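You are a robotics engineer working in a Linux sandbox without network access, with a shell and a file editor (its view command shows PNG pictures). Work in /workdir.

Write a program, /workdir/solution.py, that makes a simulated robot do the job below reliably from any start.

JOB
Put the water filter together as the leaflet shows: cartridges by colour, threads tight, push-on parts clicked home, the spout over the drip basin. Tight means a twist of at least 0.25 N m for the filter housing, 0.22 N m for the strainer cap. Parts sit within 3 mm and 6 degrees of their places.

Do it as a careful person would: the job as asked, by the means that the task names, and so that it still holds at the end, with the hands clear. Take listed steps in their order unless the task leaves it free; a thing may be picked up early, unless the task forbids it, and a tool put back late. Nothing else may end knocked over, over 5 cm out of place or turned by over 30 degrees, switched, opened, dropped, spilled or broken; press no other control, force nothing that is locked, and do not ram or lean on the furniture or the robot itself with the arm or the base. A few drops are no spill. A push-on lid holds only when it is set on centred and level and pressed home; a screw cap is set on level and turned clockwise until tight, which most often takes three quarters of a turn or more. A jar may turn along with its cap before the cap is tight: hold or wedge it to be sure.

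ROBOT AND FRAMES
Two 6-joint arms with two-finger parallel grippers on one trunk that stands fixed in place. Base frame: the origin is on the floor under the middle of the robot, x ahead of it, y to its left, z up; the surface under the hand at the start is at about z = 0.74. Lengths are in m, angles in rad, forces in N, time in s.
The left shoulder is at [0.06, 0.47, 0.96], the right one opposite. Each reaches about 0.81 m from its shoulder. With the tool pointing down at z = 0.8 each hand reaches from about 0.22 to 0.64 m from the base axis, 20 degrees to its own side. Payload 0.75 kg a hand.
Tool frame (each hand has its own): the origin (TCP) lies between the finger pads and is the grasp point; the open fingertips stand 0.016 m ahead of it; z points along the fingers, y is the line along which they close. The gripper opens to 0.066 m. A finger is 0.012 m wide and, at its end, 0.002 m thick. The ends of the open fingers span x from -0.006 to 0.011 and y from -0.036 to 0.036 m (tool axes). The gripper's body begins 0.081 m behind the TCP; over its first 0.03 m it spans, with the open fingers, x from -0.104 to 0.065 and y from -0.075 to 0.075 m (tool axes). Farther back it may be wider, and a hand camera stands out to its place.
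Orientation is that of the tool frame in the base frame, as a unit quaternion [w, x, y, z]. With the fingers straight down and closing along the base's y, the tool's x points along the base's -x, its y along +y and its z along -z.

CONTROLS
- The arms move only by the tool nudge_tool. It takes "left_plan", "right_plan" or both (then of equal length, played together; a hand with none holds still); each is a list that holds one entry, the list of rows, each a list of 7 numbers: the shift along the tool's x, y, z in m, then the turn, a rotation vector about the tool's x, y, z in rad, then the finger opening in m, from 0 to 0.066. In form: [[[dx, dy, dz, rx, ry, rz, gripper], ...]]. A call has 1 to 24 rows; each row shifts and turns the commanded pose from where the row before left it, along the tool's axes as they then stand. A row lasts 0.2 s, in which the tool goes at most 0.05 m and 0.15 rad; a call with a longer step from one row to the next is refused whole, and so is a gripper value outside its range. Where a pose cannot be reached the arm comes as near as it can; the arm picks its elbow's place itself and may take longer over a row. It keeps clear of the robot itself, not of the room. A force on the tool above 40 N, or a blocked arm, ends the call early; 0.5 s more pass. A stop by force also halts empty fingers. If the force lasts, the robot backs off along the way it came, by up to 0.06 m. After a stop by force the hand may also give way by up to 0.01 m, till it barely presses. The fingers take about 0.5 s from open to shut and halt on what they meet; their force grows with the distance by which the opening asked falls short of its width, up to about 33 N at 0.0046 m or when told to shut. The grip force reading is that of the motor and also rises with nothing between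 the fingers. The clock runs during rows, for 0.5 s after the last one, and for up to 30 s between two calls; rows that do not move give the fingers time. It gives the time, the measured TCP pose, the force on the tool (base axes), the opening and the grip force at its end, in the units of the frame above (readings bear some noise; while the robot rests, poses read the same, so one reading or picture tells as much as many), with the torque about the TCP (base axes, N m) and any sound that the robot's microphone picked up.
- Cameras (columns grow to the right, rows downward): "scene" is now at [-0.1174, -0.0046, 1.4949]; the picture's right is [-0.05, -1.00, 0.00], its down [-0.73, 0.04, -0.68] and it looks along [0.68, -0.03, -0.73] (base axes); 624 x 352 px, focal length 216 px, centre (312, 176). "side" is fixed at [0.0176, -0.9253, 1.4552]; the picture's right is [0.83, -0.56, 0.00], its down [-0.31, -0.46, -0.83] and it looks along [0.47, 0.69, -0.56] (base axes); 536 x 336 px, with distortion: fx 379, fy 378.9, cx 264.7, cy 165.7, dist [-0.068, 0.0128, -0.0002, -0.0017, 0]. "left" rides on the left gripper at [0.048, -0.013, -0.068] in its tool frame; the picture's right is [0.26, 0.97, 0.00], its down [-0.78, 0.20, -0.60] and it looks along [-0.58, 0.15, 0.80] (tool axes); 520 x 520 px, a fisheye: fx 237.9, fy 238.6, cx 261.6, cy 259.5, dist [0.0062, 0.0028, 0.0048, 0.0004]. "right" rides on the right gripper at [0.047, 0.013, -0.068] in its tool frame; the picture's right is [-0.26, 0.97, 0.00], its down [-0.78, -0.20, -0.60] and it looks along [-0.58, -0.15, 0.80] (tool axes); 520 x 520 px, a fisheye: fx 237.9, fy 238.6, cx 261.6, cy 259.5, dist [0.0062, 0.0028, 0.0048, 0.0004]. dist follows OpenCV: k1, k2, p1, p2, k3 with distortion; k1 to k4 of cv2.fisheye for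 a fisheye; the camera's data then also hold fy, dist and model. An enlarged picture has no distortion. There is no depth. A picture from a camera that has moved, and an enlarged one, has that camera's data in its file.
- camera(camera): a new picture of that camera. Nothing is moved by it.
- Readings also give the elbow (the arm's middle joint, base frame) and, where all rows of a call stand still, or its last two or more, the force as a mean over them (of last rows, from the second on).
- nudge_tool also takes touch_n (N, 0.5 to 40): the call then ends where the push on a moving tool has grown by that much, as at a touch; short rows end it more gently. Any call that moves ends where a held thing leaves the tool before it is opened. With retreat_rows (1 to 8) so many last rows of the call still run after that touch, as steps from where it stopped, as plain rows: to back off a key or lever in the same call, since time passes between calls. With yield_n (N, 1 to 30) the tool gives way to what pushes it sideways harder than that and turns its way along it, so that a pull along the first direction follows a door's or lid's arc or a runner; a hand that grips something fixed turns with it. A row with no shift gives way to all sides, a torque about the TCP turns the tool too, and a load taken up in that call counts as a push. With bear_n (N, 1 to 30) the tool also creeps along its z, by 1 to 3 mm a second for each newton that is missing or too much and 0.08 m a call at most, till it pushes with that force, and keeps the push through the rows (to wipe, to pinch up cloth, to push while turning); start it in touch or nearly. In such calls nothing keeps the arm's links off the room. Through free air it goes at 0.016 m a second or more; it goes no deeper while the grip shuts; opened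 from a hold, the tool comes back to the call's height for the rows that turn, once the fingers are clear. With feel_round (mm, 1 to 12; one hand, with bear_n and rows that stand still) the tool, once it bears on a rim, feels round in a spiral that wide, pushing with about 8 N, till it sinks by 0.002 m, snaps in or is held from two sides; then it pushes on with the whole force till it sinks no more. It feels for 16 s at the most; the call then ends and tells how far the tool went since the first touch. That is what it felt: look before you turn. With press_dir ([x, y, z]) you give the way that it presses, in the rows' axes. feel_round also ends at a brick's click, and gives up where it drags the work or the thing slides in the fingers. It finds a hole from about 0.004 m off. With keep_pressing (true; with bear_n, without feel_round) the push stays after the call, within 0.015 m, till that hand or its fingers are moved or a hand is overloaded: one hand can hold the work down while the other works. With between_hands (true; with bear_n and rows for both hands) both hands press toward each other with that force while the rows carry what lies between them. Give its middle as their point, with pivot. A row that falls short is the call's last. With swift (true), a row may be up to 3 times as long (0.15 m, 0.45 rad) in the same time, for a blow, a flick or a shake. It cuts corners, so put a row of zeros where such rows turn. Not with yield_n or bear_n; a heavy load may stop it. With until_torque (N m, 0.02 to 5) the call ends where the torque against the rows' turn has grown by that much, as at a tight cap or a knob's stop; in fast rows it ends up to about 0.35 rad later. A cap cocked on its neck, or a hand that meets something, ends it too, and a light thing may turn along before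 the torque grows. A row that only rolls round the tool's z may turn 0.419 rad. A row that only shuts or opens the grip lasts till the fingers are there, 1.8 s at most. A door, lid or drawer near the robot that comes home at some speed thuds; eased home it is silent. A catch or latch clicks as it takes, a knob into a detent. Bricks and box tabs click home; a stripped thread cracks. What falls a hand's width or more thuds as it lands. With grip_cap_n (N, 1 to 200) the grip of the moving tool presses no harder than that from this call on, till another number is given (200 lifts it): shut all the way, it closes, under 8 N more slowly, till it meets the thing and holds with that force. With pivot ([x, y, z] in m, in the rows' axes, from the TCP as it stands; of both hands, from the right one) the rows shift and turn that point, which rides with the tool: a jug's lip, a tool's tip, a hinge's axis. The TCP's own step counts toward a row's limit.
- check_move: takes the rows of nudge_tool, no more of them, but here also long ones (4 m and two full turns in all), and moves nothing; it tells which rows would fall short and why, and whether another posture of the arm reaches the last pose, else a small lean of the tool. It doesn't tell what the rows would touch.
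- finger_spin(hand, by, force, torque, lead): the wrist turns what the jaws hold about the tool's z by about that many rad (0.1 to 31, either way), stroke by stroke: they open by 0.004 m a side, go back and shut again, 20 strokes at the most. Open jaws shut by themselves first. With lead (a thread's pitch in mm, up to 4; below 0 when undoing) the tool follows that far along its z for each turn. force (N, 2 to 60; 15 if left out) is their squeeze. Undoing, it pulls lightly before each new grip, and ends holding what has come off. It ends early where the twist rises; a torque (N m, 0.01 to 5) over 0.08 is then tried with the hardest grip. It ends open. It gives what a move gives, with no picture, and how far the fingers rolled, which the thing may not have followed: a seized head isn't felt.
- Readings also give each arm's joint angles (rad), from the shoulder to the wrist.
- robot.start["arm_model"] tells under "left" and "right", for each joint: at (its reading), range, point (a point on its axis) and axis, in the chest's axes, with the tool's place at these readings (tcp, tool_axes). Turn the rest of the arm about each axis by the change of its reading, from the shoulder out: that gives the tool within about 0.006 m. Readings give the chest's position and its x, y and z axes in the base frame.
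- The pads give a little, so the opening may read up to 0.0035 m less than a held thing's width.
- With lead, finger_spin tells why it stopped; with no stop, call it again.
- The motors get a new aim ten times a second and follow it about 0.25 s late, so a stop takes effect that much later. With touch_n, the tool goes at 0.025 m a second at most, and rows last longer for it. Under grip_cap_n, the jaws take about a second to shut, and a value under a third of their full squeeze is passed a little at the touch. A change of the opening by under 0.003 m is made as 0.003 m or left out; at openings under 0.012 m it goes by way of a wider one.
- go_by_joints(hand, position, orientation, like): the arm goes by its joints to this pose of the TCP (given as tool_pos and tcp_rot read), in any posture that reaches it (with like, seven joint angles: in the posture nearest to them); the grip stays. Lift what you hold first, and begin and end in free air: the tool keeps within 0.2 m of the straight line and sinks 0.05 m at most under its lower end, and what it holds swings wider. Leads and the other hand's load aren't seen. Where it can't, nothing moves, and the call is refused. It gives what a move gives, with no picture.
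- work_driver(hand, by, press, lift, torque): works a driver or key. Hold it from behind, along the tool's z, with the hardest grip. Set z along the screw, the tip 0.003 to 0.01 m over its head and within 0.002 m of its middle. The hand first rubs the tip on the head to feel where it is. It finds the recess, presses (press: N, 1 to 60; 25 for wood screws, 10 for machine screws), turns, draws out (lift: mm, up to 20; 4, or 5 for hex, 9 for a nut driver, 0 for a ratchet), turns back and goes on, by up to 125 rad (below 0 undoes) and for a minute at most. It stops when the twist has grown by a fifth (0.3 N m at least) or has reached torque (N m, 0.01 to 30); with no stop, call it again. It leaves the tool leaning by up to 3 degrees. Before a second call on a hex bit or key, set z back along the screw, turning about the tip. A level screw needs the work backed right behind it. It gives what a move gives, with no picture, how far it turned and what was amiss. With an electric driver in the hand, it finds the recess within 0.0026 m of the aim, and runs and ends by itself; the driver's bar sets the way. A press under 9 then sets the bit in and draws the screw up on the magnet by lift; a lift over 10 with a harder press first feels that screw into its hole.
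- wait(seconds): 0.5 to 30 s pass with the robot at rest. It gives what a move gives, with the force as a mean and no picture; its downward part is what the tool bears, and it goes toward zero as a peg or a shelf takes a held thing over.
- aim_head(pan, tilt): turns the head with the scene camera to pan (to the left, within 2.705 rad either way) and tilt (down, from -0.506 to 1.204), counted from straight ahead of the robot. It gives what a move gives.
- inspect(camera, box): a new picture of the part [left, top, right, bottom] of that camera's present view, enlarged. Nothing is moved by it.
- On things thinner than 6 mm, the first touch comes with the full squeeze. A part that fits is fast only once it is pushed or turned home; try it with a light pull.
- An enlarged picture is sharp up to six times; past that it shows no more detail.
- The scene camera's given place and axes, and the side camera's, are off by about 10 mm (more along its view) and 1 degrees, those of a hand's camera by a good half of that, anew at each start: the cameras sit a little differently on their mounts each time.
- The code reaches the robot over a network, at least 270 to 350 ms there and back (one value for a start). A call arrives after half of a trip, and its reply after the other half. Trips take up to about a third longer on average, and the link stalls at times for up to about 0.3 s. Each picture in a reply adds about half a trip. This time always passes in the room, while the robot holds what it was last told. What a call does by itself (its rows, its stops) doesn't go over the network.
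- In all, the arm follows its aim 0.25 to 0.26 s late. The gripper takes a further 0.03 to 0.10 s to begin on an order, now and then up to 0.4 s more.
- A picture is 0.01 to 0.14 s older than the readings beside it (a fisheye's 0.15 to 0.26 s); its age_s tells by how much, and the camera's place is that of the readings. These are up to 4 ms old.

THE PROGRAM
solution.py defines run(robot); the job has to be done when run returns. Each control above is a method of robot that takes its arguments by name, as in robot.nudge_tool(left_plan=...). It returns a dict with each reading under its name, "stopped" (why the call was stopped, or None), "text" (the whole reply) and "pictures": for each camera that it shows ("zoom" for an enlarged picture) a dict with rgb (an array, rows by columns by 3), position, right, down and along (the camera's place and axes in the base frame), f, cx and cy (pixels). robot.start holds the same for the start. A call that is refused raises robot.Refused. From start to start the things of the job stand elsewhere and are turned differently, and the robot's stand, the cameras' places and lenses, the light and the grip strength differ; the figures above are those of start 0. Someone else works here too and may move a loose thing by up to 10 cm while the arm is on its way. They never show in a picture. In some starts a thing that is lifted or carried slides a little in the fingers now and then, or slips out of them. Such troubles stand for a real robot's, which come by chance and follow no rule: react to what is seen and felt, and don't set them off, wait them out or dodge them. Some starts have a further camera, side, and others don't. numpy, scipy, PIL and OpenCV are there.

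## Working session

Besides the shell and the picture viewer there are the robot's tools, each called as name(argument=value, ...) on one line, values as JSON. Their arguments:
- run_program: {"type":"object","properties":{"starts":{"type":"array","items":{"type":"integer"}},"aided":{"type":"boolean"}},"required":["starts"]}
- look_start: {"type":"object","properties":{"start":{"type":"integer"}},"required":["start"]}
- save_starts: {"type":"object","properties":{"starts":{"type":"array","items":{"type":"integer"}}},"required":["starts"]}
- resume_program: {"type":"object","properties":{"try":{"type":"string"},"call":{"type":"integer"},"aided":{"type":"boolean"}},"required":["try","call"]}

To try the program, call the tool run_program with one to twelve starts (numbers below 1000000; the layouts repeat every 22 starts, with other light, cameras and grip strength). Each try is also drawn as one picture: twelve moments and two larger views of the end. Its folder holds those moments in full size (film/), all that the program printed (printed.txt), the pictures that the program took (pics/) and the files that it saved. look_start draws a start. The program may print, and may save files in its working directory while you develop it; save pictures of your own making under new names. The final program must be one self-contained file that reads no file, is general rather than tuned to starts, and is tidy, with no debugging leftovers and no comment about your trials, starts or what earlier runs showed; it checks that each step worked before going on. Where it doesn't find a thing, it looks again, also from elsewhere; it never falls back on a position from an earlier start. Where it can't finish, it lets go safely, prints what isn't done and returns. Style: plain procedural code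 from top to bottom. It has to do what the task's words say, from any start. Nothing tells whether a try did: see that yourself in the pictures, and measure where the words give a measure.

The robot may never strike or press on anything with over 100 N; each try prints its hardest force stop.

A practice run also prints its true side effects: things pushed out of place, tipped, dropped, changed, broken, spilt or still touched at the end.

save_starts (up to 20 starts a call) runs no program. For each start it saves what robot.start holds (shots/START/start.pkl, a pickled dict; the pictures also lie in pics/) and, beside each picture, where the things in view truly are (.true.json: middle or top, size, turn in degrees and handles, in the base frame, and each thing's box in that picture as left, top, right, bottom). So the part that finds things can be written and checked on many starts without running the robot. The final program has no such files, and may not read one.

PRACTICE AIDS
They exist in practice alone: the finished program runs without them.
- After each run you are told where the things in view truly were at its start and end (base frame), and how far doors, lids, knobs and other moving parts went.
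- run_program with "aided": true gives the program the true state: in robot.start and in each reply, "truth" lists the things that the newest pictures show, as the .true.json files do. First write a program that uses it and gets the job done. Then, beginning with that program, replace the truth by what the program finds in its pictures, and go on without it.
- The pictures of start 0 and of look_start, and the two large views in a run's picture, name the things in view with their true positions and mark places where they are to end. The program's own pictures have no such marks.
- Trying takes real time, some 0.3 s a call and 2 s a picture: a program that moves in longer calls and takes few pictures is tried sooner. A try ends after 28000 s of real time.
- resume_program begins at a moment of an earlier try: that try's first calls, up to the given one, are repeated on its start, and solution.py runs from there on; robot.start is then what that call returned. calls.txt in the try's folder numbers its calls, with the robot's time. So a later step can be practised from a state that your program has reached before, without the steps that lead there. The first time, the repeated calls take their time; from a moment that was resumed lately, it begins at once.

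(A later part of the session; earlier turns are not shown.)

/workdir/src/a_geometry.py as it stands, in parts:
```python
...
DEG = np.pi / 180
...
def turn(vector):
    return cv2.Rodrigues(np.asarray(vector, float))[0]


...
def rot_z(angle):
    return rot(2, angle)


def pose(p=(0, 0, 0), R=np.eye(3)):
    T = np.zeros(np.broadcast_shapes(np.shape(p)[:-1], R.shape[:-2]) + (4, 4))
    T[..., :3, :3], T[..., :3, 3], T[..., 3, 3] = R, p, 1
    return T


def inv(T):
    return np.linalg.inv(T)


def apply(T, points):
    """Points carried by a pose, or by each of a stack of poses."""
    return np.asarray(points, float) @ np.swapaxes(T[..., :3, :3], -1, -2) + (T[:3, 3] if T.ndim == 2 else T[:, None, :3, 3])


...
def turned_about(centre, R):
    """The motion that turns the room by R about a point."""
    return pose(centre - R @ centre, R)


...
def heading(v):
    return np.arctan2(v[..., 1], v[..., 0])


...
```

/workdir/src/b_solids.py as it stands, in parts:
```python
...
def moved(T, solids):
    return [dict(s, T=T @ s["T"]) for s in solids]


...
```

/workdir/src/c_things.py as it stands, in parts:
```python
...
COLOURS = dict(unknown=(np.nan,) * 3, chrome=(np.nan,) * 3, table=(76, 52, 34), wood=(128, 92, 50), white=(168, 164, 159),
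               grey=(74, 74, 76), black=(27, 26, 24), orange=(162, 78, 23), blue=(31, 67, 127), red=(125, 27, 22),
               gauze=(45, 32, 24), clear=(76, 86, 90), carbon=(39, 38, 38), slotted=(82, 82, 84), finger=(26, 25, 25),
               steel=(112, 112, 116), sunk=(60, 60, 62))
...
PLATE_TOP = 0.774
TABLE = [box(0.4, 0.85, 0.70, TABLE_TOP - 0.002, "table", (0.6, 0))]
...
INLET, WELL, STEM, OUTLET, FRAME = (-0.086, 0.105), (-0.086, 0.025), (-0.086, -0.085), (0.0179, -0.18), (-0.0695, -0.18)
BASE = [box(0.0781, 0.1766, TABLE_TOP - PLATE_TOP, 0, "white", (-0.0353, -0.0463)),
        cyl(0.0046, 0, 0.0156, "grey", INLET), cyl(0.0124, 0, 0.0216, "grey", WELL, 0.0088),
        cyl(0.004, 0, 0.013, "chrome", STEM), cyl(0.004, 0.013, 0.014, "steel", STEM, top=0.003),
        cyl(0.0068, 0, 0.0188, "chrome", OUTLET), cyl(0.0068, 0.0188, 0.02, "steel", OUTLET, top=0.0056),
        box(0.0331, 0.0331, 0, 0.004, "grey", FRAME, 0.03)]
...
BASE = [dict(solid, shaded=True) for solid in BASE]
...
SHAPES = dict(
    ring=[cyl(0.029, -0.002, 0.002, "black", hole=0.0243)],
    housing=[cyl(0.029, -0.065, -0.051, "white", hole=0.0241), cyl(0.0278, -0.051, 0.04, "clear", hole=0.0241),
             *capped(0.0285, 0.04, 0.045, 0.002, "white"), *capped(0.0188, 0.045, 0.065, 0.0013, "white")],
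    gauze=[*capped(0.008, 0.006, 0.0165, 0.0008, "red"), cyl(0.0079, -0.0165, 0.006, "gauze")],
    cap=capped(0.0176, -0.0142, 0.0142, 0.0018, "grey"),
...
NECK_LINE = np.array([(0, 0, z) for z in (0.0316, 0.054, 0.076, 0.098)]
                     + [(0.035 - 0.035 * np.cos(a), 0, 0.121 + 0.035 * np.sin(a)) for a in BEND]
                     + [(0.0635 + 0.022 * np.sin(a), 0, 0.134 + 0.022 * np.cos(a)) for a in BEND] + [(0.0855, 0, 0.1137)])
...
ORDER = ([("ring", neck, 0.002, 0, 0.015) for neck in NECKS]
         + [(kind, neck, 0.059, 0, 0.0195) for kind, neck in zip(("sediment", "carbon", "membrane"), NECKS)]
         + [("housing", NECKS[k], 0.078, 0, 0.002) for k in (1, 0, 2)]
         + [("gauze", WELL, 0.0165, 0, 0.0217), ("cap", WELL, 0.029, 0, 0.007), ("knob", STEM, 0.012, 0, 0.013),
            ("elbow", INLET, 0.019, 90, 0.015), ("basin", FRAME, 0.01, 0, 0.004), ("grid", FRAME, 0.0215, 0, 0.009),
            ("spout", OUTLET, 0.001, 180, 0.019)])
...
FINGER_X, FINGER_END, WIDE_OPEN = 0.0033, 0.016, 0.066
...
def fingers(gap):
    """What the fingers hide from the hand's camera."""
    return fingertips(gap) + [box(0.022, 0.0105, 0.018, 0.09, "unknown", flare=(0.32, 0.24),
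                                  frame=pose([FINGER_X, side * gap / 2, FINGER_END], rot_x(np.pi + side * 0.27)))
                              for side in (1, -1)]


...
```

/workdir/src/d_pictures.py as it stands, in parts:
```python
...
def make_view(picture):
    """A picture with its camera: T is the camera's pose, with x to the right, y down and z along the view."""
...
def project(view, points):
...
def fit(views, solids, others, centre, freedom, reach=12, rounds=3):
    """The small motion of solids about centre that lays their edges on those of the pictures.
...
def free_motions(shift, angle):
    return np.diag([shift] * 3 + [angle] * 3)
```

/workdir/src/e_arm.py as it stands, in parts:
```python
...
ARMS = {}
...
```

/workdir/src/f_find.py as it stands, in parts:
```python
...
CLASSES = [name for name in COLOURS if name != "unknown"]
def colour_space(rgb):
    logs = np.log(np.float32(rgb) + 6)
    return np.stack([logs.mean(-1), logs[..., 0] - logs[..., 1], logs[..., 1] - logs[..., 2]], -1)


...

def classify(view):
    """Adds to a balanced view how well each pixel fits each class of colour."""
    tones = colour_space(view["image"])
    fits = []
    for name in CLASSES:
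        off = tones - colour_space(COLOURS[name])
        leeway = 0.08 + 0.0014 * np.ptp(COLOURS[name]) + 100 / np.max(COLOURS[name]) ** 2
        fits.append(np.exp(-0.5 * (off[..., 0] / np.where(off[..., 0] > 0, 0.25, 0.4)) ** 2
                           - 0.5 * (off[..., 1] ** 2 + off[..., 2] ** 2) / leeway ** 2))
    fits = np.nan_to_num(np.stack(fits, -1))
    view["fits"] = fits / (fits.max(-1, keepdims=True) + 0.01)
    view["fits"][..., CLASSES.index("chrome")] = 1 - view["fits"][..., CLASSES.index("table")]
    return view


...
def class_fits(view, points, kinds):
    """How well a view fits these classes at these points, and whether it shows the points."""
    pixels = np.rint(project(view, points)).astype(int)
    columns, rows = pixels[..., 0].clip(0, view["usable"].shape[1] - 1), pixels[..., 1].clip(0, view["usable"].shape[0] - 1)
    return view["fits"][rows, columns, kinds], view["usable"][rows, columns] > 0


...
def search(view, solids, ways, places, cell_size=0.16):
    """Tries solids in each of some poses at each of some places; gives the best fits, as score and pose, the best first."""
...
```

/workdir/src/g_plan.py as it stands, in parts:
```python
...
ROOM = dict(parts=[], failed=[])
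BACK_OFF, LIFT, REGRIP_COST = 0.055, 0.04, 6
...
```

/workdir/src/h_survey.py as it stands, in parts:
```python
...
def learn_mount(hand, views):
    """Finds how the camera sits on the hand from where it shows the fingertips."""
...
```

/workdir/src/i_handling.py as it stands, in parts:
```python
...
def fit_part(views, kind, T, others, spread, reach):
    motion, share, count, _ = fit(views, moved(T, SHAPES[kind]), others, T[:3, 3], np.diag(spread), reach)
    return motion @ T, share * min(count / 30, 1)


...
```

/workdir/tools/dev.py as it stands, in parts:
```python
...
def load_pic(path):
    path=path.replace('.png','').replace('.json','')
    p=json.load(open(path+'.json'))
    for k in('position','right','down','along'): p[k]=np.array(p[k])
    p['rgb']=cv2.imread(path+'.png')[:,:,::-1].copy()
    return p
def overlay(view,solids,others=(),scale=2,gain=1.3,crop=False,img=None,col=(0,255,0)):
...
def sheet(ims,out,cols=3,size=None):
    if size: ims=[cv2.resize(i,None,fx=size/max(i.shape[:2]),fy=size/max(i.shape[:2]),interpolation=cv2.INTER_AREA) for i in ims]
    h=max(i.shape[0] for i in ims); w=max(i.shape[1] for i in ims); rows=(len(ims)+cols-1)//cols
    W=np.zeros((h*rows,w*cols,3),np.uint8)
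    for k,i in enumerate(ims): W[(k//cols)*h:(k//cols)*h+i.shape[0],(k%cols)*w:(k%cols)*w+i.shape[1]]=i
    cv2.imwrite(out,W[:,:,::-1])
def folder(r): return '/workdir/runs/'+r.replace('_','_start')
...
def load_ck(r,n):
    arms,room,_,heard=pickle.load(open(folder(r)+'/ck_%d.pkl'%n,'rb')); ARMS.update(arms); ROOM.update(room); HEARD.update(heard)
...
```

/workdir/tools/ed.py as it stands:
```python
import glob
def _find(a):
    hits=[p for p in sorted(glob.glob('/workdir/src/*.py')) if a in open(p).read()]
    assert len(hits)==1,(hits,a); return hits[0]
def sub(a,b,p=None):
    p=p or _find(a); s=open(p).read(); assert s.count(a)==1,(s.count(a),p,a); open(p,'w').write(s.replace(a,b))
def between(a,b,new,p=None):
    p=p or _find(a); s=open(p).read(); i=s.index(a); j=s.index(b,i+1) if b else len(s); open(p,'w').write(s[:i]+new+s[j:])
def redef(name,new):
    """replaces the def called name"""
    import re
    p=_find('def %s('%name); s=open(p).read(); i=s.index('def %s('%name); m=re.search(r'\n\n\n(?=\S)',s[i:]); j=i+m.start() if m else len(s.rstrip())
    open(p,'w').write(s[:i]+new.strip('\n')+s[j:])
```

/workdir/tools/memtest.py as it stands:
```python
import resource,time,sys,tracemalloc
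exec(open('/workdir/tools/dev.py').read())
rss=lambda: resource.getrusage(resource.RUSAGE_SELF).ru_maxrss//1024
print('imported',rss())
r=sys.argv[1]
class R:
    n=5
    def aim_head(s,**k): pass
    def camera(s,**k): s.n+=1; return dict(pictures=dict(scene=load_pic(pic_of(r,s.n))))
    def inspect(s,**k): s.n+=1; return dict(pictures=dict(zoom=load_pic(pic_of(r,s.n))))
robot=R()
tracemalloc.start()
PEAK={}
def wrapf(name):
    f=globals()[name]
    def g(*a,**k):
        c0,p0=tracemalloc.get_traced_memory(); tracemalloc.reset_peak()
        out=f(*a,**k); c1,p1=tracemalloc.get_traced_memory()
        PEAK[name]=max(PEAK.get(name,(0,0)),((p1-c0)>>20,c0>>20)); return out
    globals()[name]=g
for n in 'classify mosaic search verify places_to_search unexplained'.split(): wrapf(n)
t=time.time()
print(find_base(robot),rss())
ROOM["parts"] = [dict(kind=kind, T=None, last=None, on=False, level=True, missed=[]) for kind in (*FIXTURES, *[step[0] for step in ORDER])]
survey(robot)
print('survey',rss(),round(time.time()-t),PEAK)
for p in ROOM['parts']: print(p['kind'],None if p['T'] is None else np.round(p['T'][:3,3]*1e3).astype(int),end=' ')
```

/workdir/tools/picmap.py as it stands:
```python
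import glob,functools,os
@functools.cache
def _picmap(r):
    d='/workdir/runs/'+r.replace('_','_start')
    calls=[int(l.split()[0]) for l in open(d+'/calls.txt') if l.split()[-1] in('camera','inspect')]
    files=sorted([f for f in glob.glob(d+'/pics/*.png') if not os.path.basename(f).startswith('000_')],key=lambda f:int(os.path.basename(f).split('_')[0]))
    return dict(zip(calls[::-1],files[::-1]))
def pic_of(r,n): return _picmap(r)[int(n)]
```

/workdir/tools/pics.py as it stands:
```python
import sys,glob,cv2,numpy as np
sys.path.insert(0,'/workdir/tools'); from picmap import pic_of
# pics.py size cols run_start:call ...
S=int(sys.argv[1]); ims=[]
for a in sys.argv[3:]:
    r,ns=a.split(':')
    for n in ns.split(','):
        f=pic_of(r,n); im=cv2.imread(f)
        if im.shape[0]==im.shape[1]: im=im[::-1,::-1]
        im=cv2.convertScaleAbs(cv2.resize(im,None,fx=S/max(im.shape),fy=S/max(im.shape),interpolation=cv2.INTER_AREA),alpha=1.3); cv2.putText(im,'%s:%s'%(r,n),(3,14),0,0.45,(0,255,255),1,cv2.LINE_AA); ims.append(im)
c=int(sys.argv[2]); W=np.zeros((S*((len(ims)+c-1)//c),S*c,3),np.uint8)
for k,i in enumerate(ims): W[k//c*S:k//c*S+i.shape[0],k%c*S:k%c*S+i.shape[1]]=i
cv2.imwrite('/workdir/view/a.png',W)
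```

```bash
cd /workdir; cat > /tmp/e.py <<'EOF'
exec(open('/workdir/tools/ed.py').read())
redef('classify','''
def classify(view):
    """Adds to a balanced view how well each pixel fits each class of colour. It goes strip by strip, to spare memory."""
    usual = colour_space([COLOURS[name] for name in CLASSES])
    leeway = np.float32([0.08 + 0.0014 * np.ptp(COLOURS[name]) + 100 / np.max(COLOURS[name]) ** 2 for name in CLASSES])
    view["fits"] = np.zeros((*view["usable"].shape, len(CLASSES)), np.float16)
    for top in range(0, len(view["fits"]), 16):
        light, red, green = np.moveaxis(colour_space(view["image"][top:top + 16, :, None]) - usual, -1, 0)
        fits = np.nan_to_num(np.exp(-0.5 * np.maximum(light / 0.25, -light / 0.4) ** 2 - 0.5 * (red ** 2 + green ** 2) / leeway ** 2))
        fits /= fits.max(-1, keepdims=True) + 0.01
        fits[..., CLASSES.index("chrome")] = 1 - fits[..., CLASSES.index("table")]
        view["fits"][top:top + 16] = fits
    return view
''')
sub('return view["fits"][rows, columns, kinds], view','return np.float32(view["fits"][rows, columns, kinds]), view')
EOF
python3 /tmp/e.py; python3 tools/memtest.py 032_177; echo; python3 tools/memtest.py 032_188
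```

```text
imported 91
True 144
survey 194 133 {'classify': (52, 25), 'search': (2, 66), 'mosaic': (40, 25), 'unexplained': (1, 65), 'verify': (24, 64), 'places_to_search': (9, 65)}
leaflet [728 -74 739] board [ 458 -382  740] block [ 707 -381  739] ring [ 461 -460  758] ring [ 458 -382  758] ring [ 456 -304  759] sediment [615 275 784] carbon [508 367 784] membrane [540 172 784] housing [275 120 767] housing [260 305 768] housing [702 453 769] gauze [548 265 757] cap [303 -10 754] knob [ 569 -458  751] elbow [667 188 751] basin [ 585 -346  750] grid [ 263 -246  751] spout [ 716 -348  754] 
imported 91
True 144
survey 193 118 {'classify': (52, 25), 'search': (2, 66), 'mosaic': (40, 25), 'unexplained': (1, 65), 'verify': (23, 64), 'places_to_search': (9, 65)}
leaflet [688  26 742] board [ 344 -336  737] block [ 753 -303  739] ring [ 306 -404  755] ring [ 344 -336  755] ring [ 383 -268  756] sediment [675 344 784] carbon [756 307 784] membrane [585 219 784] housing [649 474 767] housing [607 319 768] housing [342 385 770] gauze [397 245 757] cap [503 256 754] knob [ 381 -130  751] elbow [513 381 751] basin [ 613 -370  750] grid [ 731 -466  750] spout [ 766 -273  754] 
```

View /workdir/runs/032_start194/film.png

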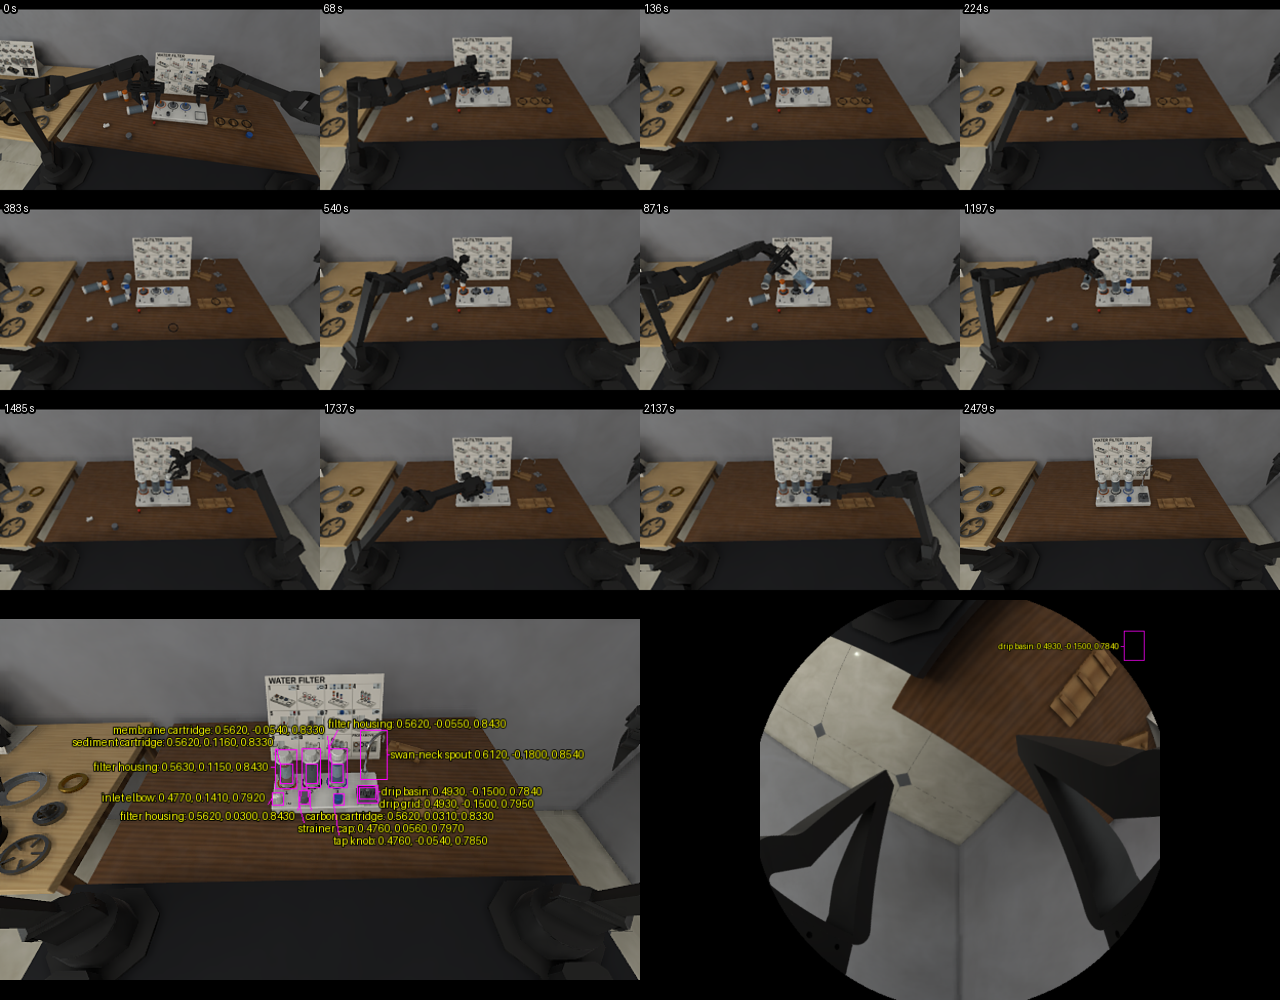

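```bash
cd /workdir; grep -E "camera|inspect" runs/032_start194/calls.txt | tail -50 | awk '{printf "%s:%s:%s ", $1,$2,substr($4,1,1)}'; echo; tail -45 runs/032_start194/calls.txt | awk '{printf "%s:%s:%s ", $1,$2,substr($4,1,2)}'
```

```text
1003:2228.1:c 1004:2228.6:i 1006:2234.7:c 1015:2253.3:i 1016:2253.8:i 1017:2254.4:i 1018:2254.9:i 1019:2255.4:i 1020:2255.9:i 1022:2267.4:c 1023:2267.9:i 1025:2273.8:c 1034:2292.4:i 1035:2293.0:i 1036:2293.5:i 1037:2294.0:i 1038:2294.5:i 1039:2295.1:i 1041:2307.4:c 1042:2307.9:i 1044:2312.2:c 1045:2313.1:i 1054:2328.7:c 1055:2329.3:i 1057:2333.8:c 1058:2334.4:i 1060:2339.0:c 1061:2339.6:i 1068:2352.6:c 1069:2353.1:i 1072:2363.1:c 1084:2385.7:i 1085:2386.2:i 1086:2386.7:i 1087:2387.2:i 1088:2387.8:i 1089:2388.3:i 1091:2399.6:c 1092:2400.2:i 1094:2405.4:c 1095:2406.2:i 1105:2426.9:c 1106:2427.5:i 1109:2433.9:c 1110:2434.4:i 1112:2439.1:c 1113:2439.6:i 1120:2452.5:c 1121:2453.0:i 1124:2462.6:c 
1087:2387.2:in 1088:2387.8:in 1089:2388.3:in 1090:2399.3:nu 1091:2399.6:ca 1092:2400.2:in 1093:2405.0:nu 1094:2405.4:ca 1095:2406.2:in 1096:2408.3:nu 1097:2410.4:nu 1098:2411.8:nu 1099:2413.1:nu 1100:2414.6:nu 1101:2417.0:nu 1102:2423.3:nu 1103:2424.3:nu 1104:2426.6:nu 1105:2426.9:ca 1106:2427.5:in 1107:2431.3:nu 1108:2433.5:nu 1109:2433.9:ca 1110:2434.4:in 1111:2438.7:nu 1112:2439.1:ca 1113:2439.6:in 1114:2442.8:nu 1115:2445.0:nu 1116:2447.3:nu 1117:2448.6:nu 1118:2450.1:nu 1119:2452.1:nu 1120:2452.5:ca 1121:2453.0:in 1122:2460.4:nu 1123:2462.2:nu 1124:2462.6:ca 1125:2464.3:nu 1126:2466.4:nu 1127:2468.7:nu 1128:2470.3:nu 1129:2472.4:nu 1130:2477.9:nu 1131:2479.0:go 
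```

```bash
cd /workdir; python3 tools/pics.py 310 5 032_194:1003,1006,1022,1025,1041,1044,1054,1057,1060,1068,1072,1091,1094,1105,1109,1112,1120,1121,1124,1087 && echo ok
```

```text
ok
```

View /workdir/view/a.png

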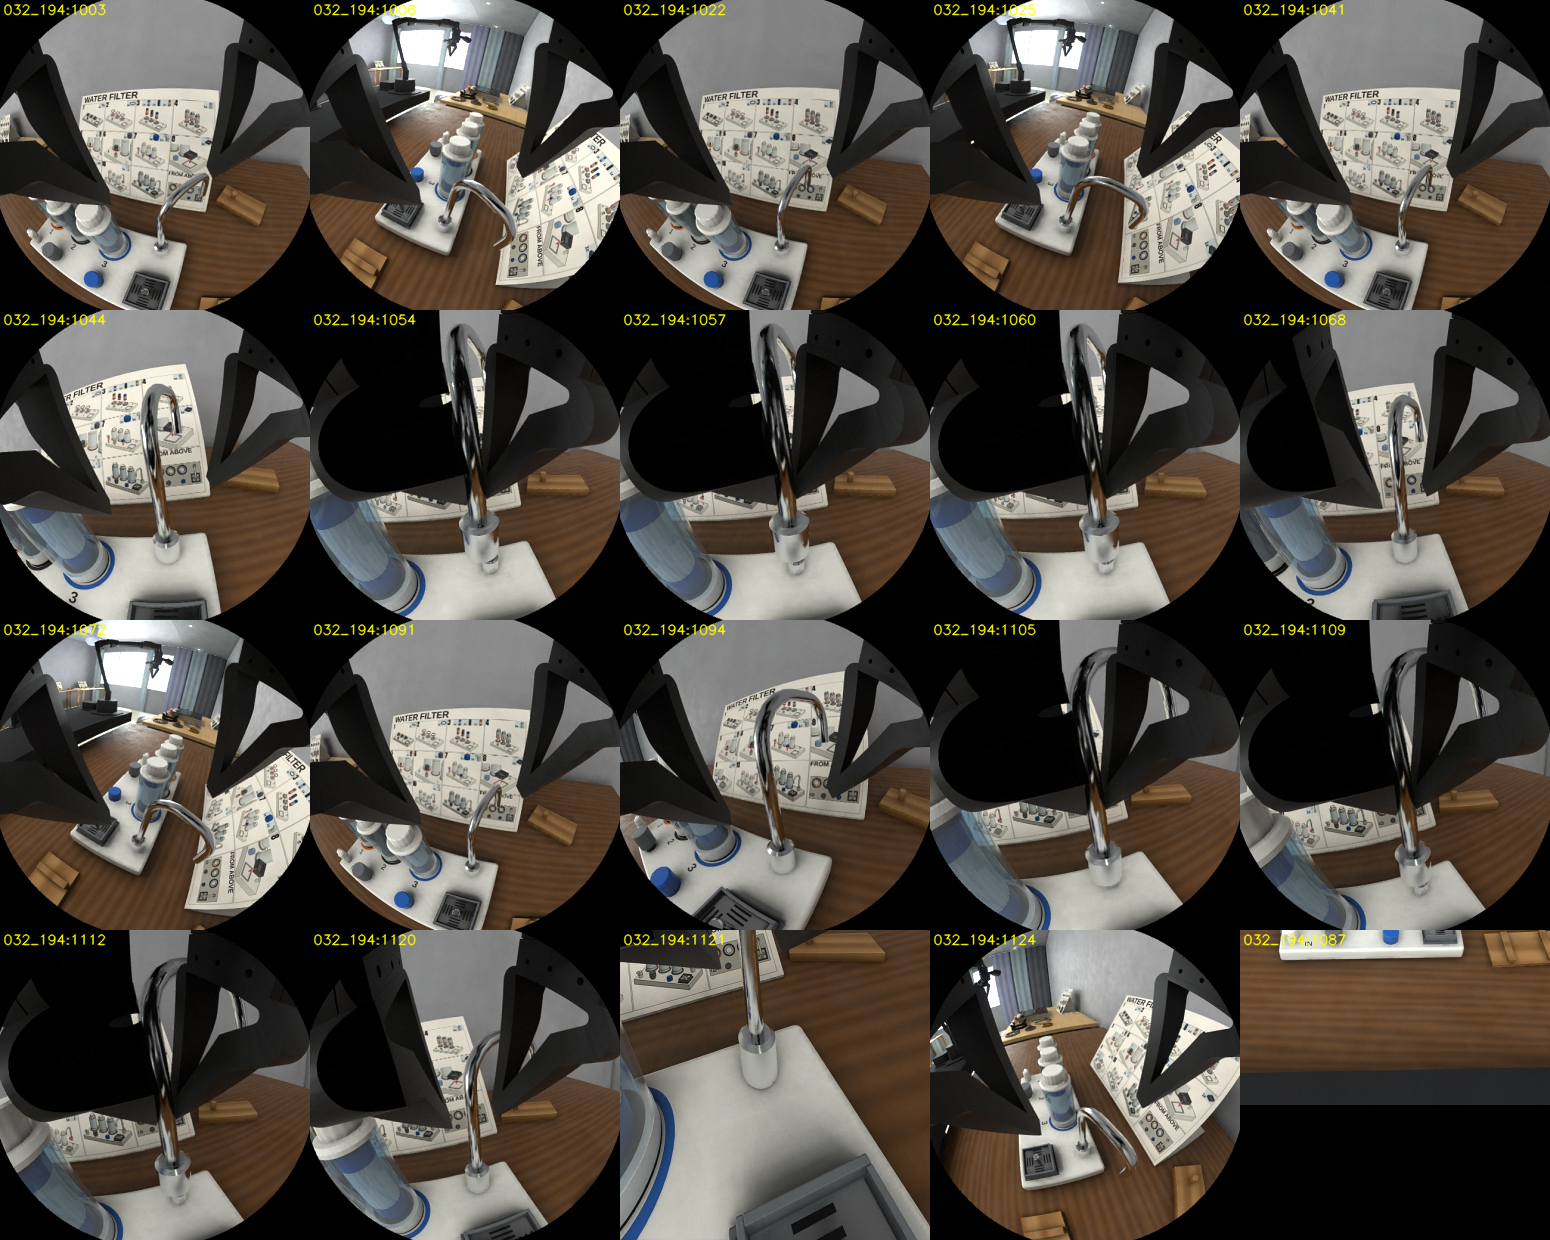

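```bash
cd /workdir; cat > /tmp/sw.py <<'EOF'
exec(open('/workdir/tools/dev.py').read())
load_ck('031_170',51); r='032_194'
calls=[int(l.split()[0]) for l in open(folder(r)+'/calls.txt') if l.split()[-1]=='camera']
cal=[c for c in calls if 'right' in pic_of(r,c)][:8]
ARMS['right']['gap']=0.066
print(learn_mount('right',[make_view(load_pic(pic_of(r,c))) for c in cal]))
M=ARMS['right']['mount']
base=pose([0.562,0.0305,PLATE_TOP],rot_z(-0.3*DEG)); ROOM['base']=base
load=[s for k,p,h,y,_ in ORDER[:-1] for s in moved(base@pose([*p,h-(0.009 if k=='housing' else 0.006 if k=='cap' else 0)],rot_z(y*DEG)),SHAPES[k])]
ims=[]
for c in (1006,1025,1072,1124):
    v=make_view(load_pic(pic_of(r,c))); cam=v['T']
    best=None
    for a in (-.06,0,.06):
      for b in (-.06,0,.06):
        G=turned_about(cam[:3,3],turn(cam[:3,:3]@[a,b,0]))
        m,sh,n,_=fit([v],moved(G,moved(base,BASE)+load),TABLE+moved(cam@inv(M),fingers(0.066)),cam[:3,3],free_motions(0.012,0.05),24,4)
        if best is None or sh>best[0]: best=(sh,m@G)
    v['T']=inv(best[1])@cam; tl=v['T']@inv(M); oth=TABLE+moved(base,BASE)+load+moved(tl,fingers(0.066))
    res=[]
    for yaw in range(-80,0,8):
        T=base@pose([*OUTLET,0.001],rot_z(yaw*DEG))
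        res.append(fit_part([v],'spout',T,oth,[0.0007,0.0007,0.001,0.04,0.04,0.1],24))
    T,sh=max(res,key=lambda x:x[1])
    at=tl@pose([0,0,BACK_OFF])
    print(c,'base',round(best[0],2),'spout',round(sh,2),'yaw',round(heading(T[:3,0])/DEG),'axis',np.round(T[:2,2]/DEG,1),'lean',round(np.arccos(-at[2,2])/DEG),'y up',round(np.arcsin(at[2,1])/DEG),'tcp',np.round(at[:3,3]*1e3))
    print(np.round(apply(inv(at)@T,NECK_LINE[5:11])*1e3).astype(int).tolist())
    im=overlay(v,moved(T,SHAPES['spout']),oth,scale=1.5)
    p=(project(v,apply(at,[(FINGER_X,0,0.004),(FINGER_X,0.014,0.016),(FINGER_X,-0.014,0.016)]))+.5)*1.5
    for q in p: cv2.circle(im,(int(q[0]),int(q[1])),4,(255,255,0),-1)
    ims.append(im[::-1,::-1].copy())
sheet(ims,'/workdir/view/a.png',2)
EOF
python3 /tmp/sw.py; awk '$1>=1006 && $1<=1015 || $1>=1025 && $1<=1034 || $1>=1072 && $1<=1084 {printf "%s:%s:%s ", $1,$2,substr($4,1,2)}' runs/032_start194/calls.txt
```

```text
0.5832251478895322
1006 base 0.62 spout 0.56 yaw -38 axis [ 2.4 -0.9] lean 21 y up -15 tcp [ 602. -191.  932.]
[[-32, 0, 28], [-23, -9, 15], [-8, -17, 9], [18, -27, 7], [29, -30, 9], [38, -31, 16]]
1025 base 0.62 spout 0.53 yaw -13 axis [ 3.3 -0.8] lean 21 y up -15 tcp [ 600. -192.  932.]
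[[-33, -5, 31], [-27, -18, 20], [-16, -32, 18], [4, -53, 20], [12, -60, 24], [19, -63, 32]]
1072 base 0.61 spout 0.56 yaw -21 axis [ 3.1 -2.3] lean 21 y up -15 tcp [ 602. -192.  932.]
[[-29, -5, 30], [-21, -15, 17], [-7, -26, 13], [17, -42, 13], [27, -47, 16], [35, -49, 23]]
1124 base 0.64 spout 0.62 yaw -74 axis [ 0.8 -2.6] lean 14 y up 0 tcp [ 578. -199.  929.]
[[-34, -2, 25], [-25, -7, 10], [-9, -12, 2], [17, -22, -3], [28, -25, -2], [37, -28, 4]]
1006:2234.7:ca 1007:2236.4:nu 1008:2238.5:nu 1009:2240.9:nu 1010:2242.6:nu 1011:2244.6:nu 1012:2250.7:nu 1013:2251.9:nu 1014:2253.0:go 1015:2253.3:in 1025:2273.8:ca 1026:2275.5:nu 1027:2277.6:nu 1028:2280.0:nu 1029:2281.7:nu 1030:2283.7:nu 1031:2289.8:nu 1032:2291.0:nu 1033:2292.1:go 1034:2292.4:in 1072:2363.1:ca 1073:2364.8:nu 1074:2366.9:nu 1075:2368.2:nu 1076:2369.4:nu 1077:2370.7:nu 1078:2372.9:nu 1079:2374.6:nu 1080:2376.7:nu 1081:2382.8:nu 1082:2384.2:nu 1083:2385.3:go 1084:2385.7:in 
```

View /workdir/view/a.png

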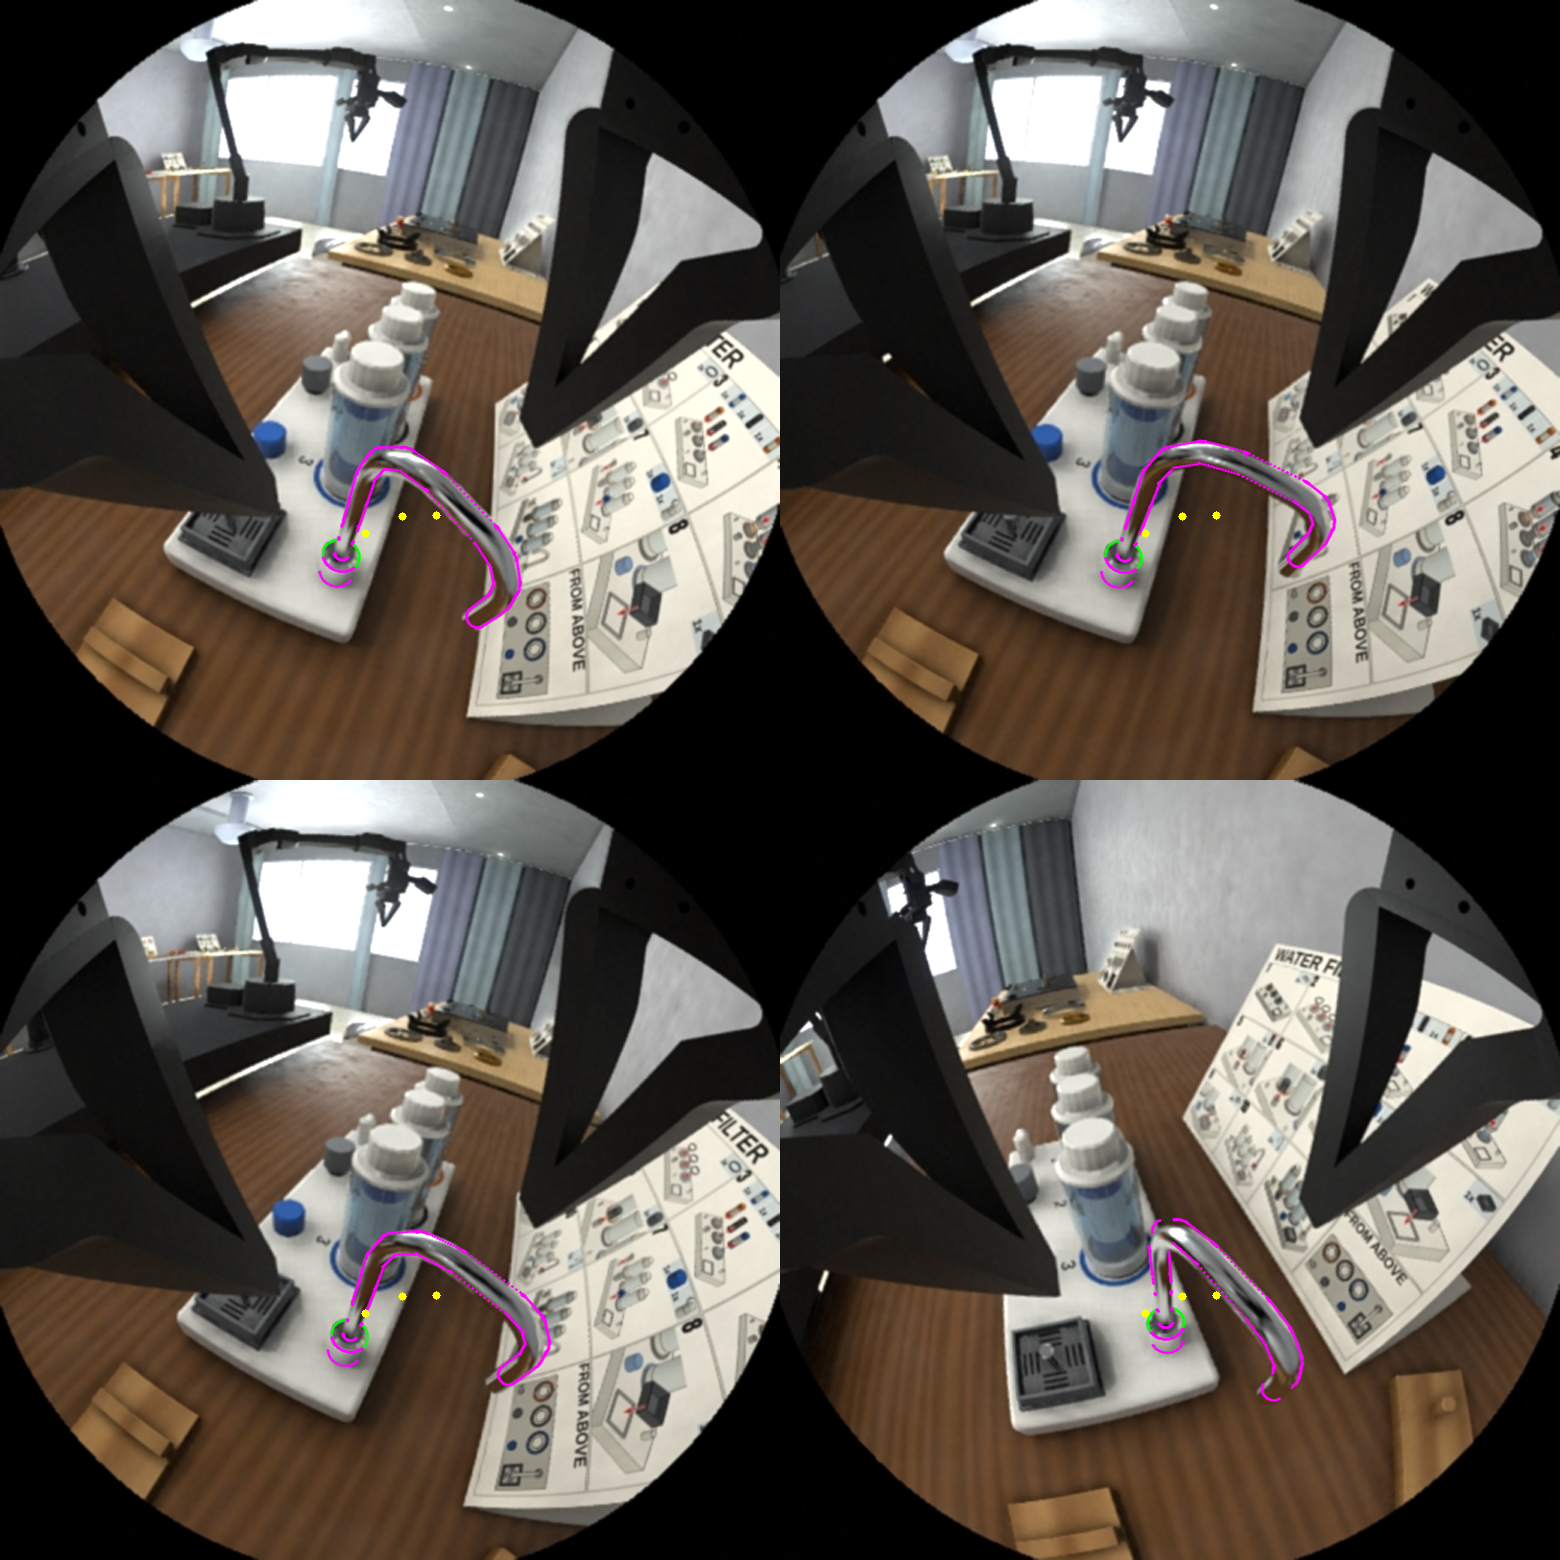

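```bash
cd /workdir; python3 - <<'EOF'
import sys; sys.path.insert(0,'tools')
from picmap import _picmap
import json,numpy as np
m=_picmap('032_182')
L=[l.split() for l in open('runs/032_start182/calls.txt')]
t={int(l[0]):float(l[1]) for l in L}
for c in sorted(m):
    if 640<c<860:
        j=json.load(open(m[c].replace('.png','.json')))
        if 'zoom' not in m[c]: print(c,int(t[c]),m[c].split('_')[-1][0],np.round(np.array(j['position'])*1e3).astype(int),end=' | ')
EOF
grep -h "screwed_down" runs/031_start*/log.txt | grep -E " 79[0-9] t" | cut -c1-230
```

```text
641 1405 l [446  89 890] | 644 1408 l [444  89 884] | 652 1419 l [432  94 915] | 655 1424 l [430   4 904] | 664 1439 l [465 123 853] | 669 1450 l [465 124 854] | 674 1461 l [464 123 854] | 679 1473 l [464 123 853] | 685 1485 l [463 123 853] | 692 1500 l [458 143 899] | 699 1517 r [ 323 -373  868] | 707 1533 r [431 -74 880] | 717 1549 r [425 -86 902] | 720 1553 r [ 411 -102  917] | 723 1556 r [422 -63 913] | 734 1575 r [ 452 -114  851] | 742 1587 r [ 444 -150  864] | 745 1592 r [425 -85 918] | 756 1623 l [564 312 867] | 766 1642 l [363  67 854] | 779 1672 l [378  56 872] | 788 1693 l [392  81 813] | 800 1716 l [284  30 869] | 809 1733 l [503 212 885] | 812 1737 l [501 214 884] | 818 1747 l [502 213 885] | 821 1751 l [500 213 885] | 827 1761 l [499 213 884] | 833 1771 l [504 214 885] | 836 1775 l [500 214 884] | 842 1786 l [501 214 884] | 845 1789 l [500 214 883] | 851 1799 l [501 214 885] | 857 1808 l [501 214 884] | [791 1689s] screwed_down 6.0 after 87:19 87:14 87:11 87:13 87:11 87:10 87:10 87:13 87:15 86:12 86:12 87:11 37!:-20 7!:-28 base (6.1 3.6) -0.6 true 478 9 797 t0 y-158
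[678 1475s] screwed_down 5.9 after 104:20 103:12 103:14 103:18 103:19 103:12 102:17 103:16 103:15 102:12 78!:-36 19!:-23 base (4.6 1.1) -0.4 true 477 -44 797 t0 y93
[629 1349s] screwed_down 6.2 after 103:11 103:12 103:8 103:11 104:10 103:11 103:11 103:10 103:9 103:11 54!:-24 14!:-38 base (0.4 4.5) 0.7 true 473 57 797 t0 y106
[759 1675s] screwed_down 6.1 after 103:6 103:17 103:14 104:15 104:8 103:10 103:10 103:14 103:14 103:13 65!:-24 4!:-46 base (1.7 0.2) -0.1 true 475 55 797 t0 y53
[700 1542s] screwed_down 6.0 after 104:11 104:9 104:11 104:13 103:10 104:14 104:7 103:7 103:8 103:6 54!:-22 3!:-27 base (1.6 -0.0) -0.2 true 476 55 797 t0 y-174
[741 1641s] screwed_down 6.4 after 112:9 111:9 111:14 111:11 111:11 111:8 111:11 112:16 111:9 94!:-35 5!:-24 base (2.7 -0.4) -0.6 true 476 -44 797 t0 y-97
[669 1471s] screwed_down 6.2 after 103:7 103:9 103:10 103:10 104:6 103:11 103:6 104:10 104:9 104:11 52!:-35 1!:-38 base (1.7 1.2) -0.1 true 475 54 797 t0 y131
[719 1603s] screwed_down 5.9 after 103:18 103:14 103:18 102:18 102:14 101:12 101:16 101:21 102:17 101:16 77!:-34 21!:-24 base (9.2 3.9) -1.4 true 482 -39 797 t0 y-27
[707 1581s] screwed_down 6.5 after 103:8 103:11 104:16 104:10 104:9 104:7 104:10 104:16 104:10 103:10 51!:-17 3!:-31 base (1.0 2.7) -0.1 true 474 56 797 t0 y-113
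[639 1427s] screwed_down 6.2 after 103:14 104:10 103:8 103:13 103:11 103:11 103:9 103:11 103:8 103:8 55!:-24 4!:-40 base (1.5 2.9) 0.4 true 474 55 797 t0 y-24
```

```bash
cd /workdir; awk '$1>=586 && $1<=696 {printf "%s:%.1f%s ", $1,$2-p,substr($4,1,1)} {p=$2}' runs/032_start182/calls.txt; python3 - <<'EOF'
import sys; sys.path.insert(0,'tools')
from picmap import _picmap
import json,numpy as np
m=_picmap('032_182')
print()
for c in sorted(m):
    if 560<c<700:
        j=json.load(open(m[c].replace('.png','.json')))
        print(c,m[c].split('_')[-1][0],np.round(np.array(j['position'])*1e3).astype(int),end=' | ')
EOF
```

```text
586:0.3c 587:3.6n 588:1.4n 589:3.8n 590:1.3n 591:0.3c 592:3.7n 593:1.4n 594:2.1n 595:1.1g 596:1.2n 597:0.3c 598:2.0n 599:1.6n 600:1.2n 601:1.0g 602:1.2n 603:1.2n 604:2.0n 605:0.3c 606:0.4i 607:6.7n 608:1.0g 609:4.7n 610:0.3c 611:0.8i 612:1.6n 613:2.0n 614:1.2n 615:1.2n 616:2.6n 617:2.2n 618:5.4n 619:2.2n 620:0.3c 621:0.4i 622:2.0n 623:2.0n 624:2.5n 625:1.1n 626:1.5n 627:2.0n 628:0.3c 629:0.4i 630:3.4n 631:0.3c 632:0.6i 633:1.6n 634:2.0n 635:1.2n 636:1.2n 637:1.5n 638:2.3n 639:4.2n 640:2.0n 641:0.3c 642:0.5i 643:2.7n 644:0.3c 645:0.4i 646:1.8n 647:2.0n 648:1.4n 649:1.3n 650:1.3n 651:2.0n 652:0.3c 653:0.4i 654:5.1n 655:0.3c 656:1.6n 657:2.0n 658:1.3n 659:1.1n 660:1.3n 661:1.8n 662:3.6n 663:1.3n 664:0.3c 665:4.0n 666:2.0n 667:4.0n 668:1.2n 669:0.3c 670:4.1n 671:1.4n 672:3.6n 673:1.3n 674:0.3c 675:4.0n 676:1.6n 677:5.2n 678:1.2n 679:0.3c 680:4.1n 681:1.4n 682:4.0n 683:1.0g 684:1.4n 685:0.2c 686:3.9n 687:1.4n 688:4.4n 689:1.2n 690:1.2n 691:2.0n 692:0.3c 693:0.5i 694:6.7n 695:1.2n 696:1.0g 
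561 r [485 -22 932] | 566 r [482 -25 925] | 571 r [483 -24 928] | 576 r [482 -23 928] | 581 r [482 -23 929] | 586 r [483 -25 925] | 591 r [483 -24 930] | 597 r [ 520 -123  928] | 605 r [ 549 -175  966] | 606 z [ 549 -175  966] | 610 l [531 375 880] | 611 z [531 375 880] | 620 l [448 101 902] | 621 z [448 101 901] | 628 l [437 106 915] | 629 z [437 106 915] | 631 l [348 108 871] | 632 z [348 108 871] | 641 l [446  89 890] | 642 z [446  89 889] | 644 l [444  89 884] | 645 z [444  89 884] | 652 l [432  94 915] | 653 z [432  94 915] | 655 l [430   4 904] | 664 l [465 123 853] | 669 l [465 124 854] | 674 l [464 123 854] | 679 l [464 123 853] | 685 l [463 123 853] | 692 l [458 143 899] | 693 z [458 144 899] | 699 r [ 323 -373  868] | 
```

```bash
cd /workdir; python3 - <<'EOF'
import glob,re
rows=[]
for f in sorted(glob.glob('runs/02[5-9]*/log.txt')+glob.glob('runs/031*/log.txt')):
    for l in open(f):
        m=re.search(r'screwed_down (\S+) after (.*) base .* true \d+ -?\d+ (\d+)',l)
        if m:
            st=[(int(re.match(r'-?\d+',x).group()),'!' in x,int(x.split(':')[1])) for x in m.group(2).split()]
            rows.append((f[5:17],float(m.group(1)),int(m.group(3)),st))
import numpy as np
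for z in (843,797):
    R=[r for r in rows if r[2]==z]
    print(z,len(R),'sunk',np.percentile([r[1] for r in R],[0,5,25,50,75,100]).round(1),'total',np.percentile([sum(s[0] for s in r[3]) for r in R],[0,5,25,50,75,100]).round())
    print('  last stroke',sorted(r[3][-1][0] for r in R if r[3] and r[3][-1][1]))
    print('  stroke len',sorted(r[3][0][0] for r in R if r[3])[::6])
print('others / with false stops')
for r in rows:
    if r[2] not in (843,797) or any(s[1] for s in r[3][:-2]) or not r[3] or not r[3][-1][1]: print(r[0],r[1],r[2],' '.join('%d%s:%d'%(a,'!'*b,c) for a,b,c in r[3]))
EOF
```

```text
843 119 sunk [6.8 7.4 8.2 8.6 8.9 9.5] total [   2.   48.  500. 1083. 1096. 1660.]
  last stroke [0, 1, 1, 1, 1, 1, 1, 1, 1, 1, 1, 1, 1, 1, 1, 1, 1, 1, 1, 1, 2, 2, 2, 2, 2, 2, 2, 2, 2, 2, 2, 2, 2, 2, 2, 2, 2, 2, 3, 3, 3, 3, 3, 3, 3, 3, 3, 4, 4, 5, 5, 6, 6, 7, 7, 8, 8, 8, 9, 9, 9, 9, 9, 10, 11, 11, 11, 12, 12, 12, 12, 13, 13, 13, 14, 14, 15, 17, 19, 22, 25, 25, 32, 38, 40, 44]
  stroke len [2, 22, 53, 66, 81, 87, 94, 95, 96, 103, 104, 111, 119, 120, 127, 127, 135, 142, 143, 144]
797 28 sunk [5.4 5.6 5.9 6.1 6.2 6.5] total [  25.   35. 1080. 1090. 1100. 1179.]
  last stroke [1, 1, 2, 2, 2, 2, 2, 2, 2, 3, 3, 3, 4, 4, 4, 4, 5, 6, 7, 7, 10, 11, 14, 14, 14, 15, 19, 21]
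  stroke len [23, 87, 96, 103, 104]
others / with false stops
025_start113 6.8 843 126:11 127:19 127:21 127:18 127:16 127:18 127:16 127:16 127:15 127:9 127:18 127:15 127:24
025_start113 6.8 843 127:14 127:17 128:17 127:16 127:11 127:15 127:12 127:16 127:16 127:16 127:19 127:16 127:22
025_start113 7.0 843 127:12 128:12 128:10 128:12 127:16 128:7 127:17 127:18 127:11 128:17 128:7 128:18 128:18
025_start113 6.8 843 128:14 127:19 128:14 128:15 128:14 128:18 128:16 128:19 128:15 127:13 128:19 127:19 127:12
026_start137 8.5 843 119:15 120:16 120:13 120:12 120:14 120:15 120:8 120:17 120:66 120:59 119:83 119:93
026_start137 8.4 843 119:84 119:95 119:96 119:94
026_start137 8.3 843 143:56 143:56 143:59 142:52 142:74 142:104 142:56 142:93 142:96 142:99
026_start137 8.4 843 142:79 142:82 142:76 142:93
026_start137 8.9 843 143:20 143:21 142:18 142:23 143:16 143:15 143:18 143:28 145:8 142:66
026_start137 9.1 843 86:-9 76:13 98:-7 123:-12
026_start137 8.8 843 142:59 136:-8 144:20
026_start137 8.9 843 142:71 143:42 143:41 143:41 143:39 142:73 143:39 143:39 143:46 143:37
026_start137 8.7 843 3!:-90 142:67 143:43 142:71
026_start137 8.9 843 142:69 143:38 142:71 142:72
026_start137 8.9 843 12!:-56 142:79 143:35 142:66
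026_start140 8.8 843 96:11 96:15 95:8 96:11 95:15 96:14 95:13 96:16 95:15 94:21 95:16 94:65 95:56 93:66 94:68
026_start140 8.8 843 94:71 94:62 94:68 94:66 94:65
026_start140 8.6 861 110:-7 142:-1 11!:-43
026_start140 8.7 861 95:-9 75:-9 145:53
026_start140 8.6 859 108:-9 75:-4 68:-6 133:-3
026_start140 8.6 859 16!:-64 134:74 1!:-67 1!:-66
026_start140 14.7 865 143:33 143:32
026_start140 7.9 865 
026_start140 14.0 865 143:26
026_start140 16.2 865 143:31
026_start141 8.2 843 87:12 87:14 88:13 88:13 87:12 88:12 88:13 87:11 88:11 88:11 89:16 88:12 87:87 87:75 87:73 87:65
026_start141 8.1 843 87:63 87:76 87:71 87:73 87:67 87:67
026_start144 8.8 843 53!:-13 96:8 96:7 96:15 95:11 96:8 96:11 95:9 95:13 95:4 96:12 95:61 95:66 95:76 94:66
026_start144 8.8 843 53!:-59 95:67 95:67 95:57 95:56
026_start144 8.9 843 95:64 95:63 39!:-67 95:64 95:71
026_start144 8.8 843 11!:-46 95:74 95:56 95:60 95:66
026_start147 8.7 843 96:11 96:9 95:13 96:17 96:12 96:9 95:11 95:9 96:15 96:11 96:14 95:72 94:73 94:70 95:75
026_start147 9.0 843 95:73 94:60 94:77 95:65 95:60
026_start147 8.3 843 142:62 144:15 142:73 145:-7 143:74 142:75 143:66 143:28 143:59 143:72
026_start147 8.4 843 144:24 144:22 144:24 142:69
026_start147 8.8 843 142:84 143:46 144:24 143:47 143:50 143:50 142:43 144:19 145:7 143:48
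026_start147 8.8 843 133:-3 145:7 144:18 144:21
026_start147 8.9 843 143:55 145:8 143:56 144:19 144:8 144:16 144:20 144:13 143:28 144:21
026_start147 8.9 843 49!:-72 142:53 144:18 143:49
026_start147 8.9 843 143:54 143:21 143:54 144:21
026_start147 8.9 843 142:56 141:79 143:48 142:50
```

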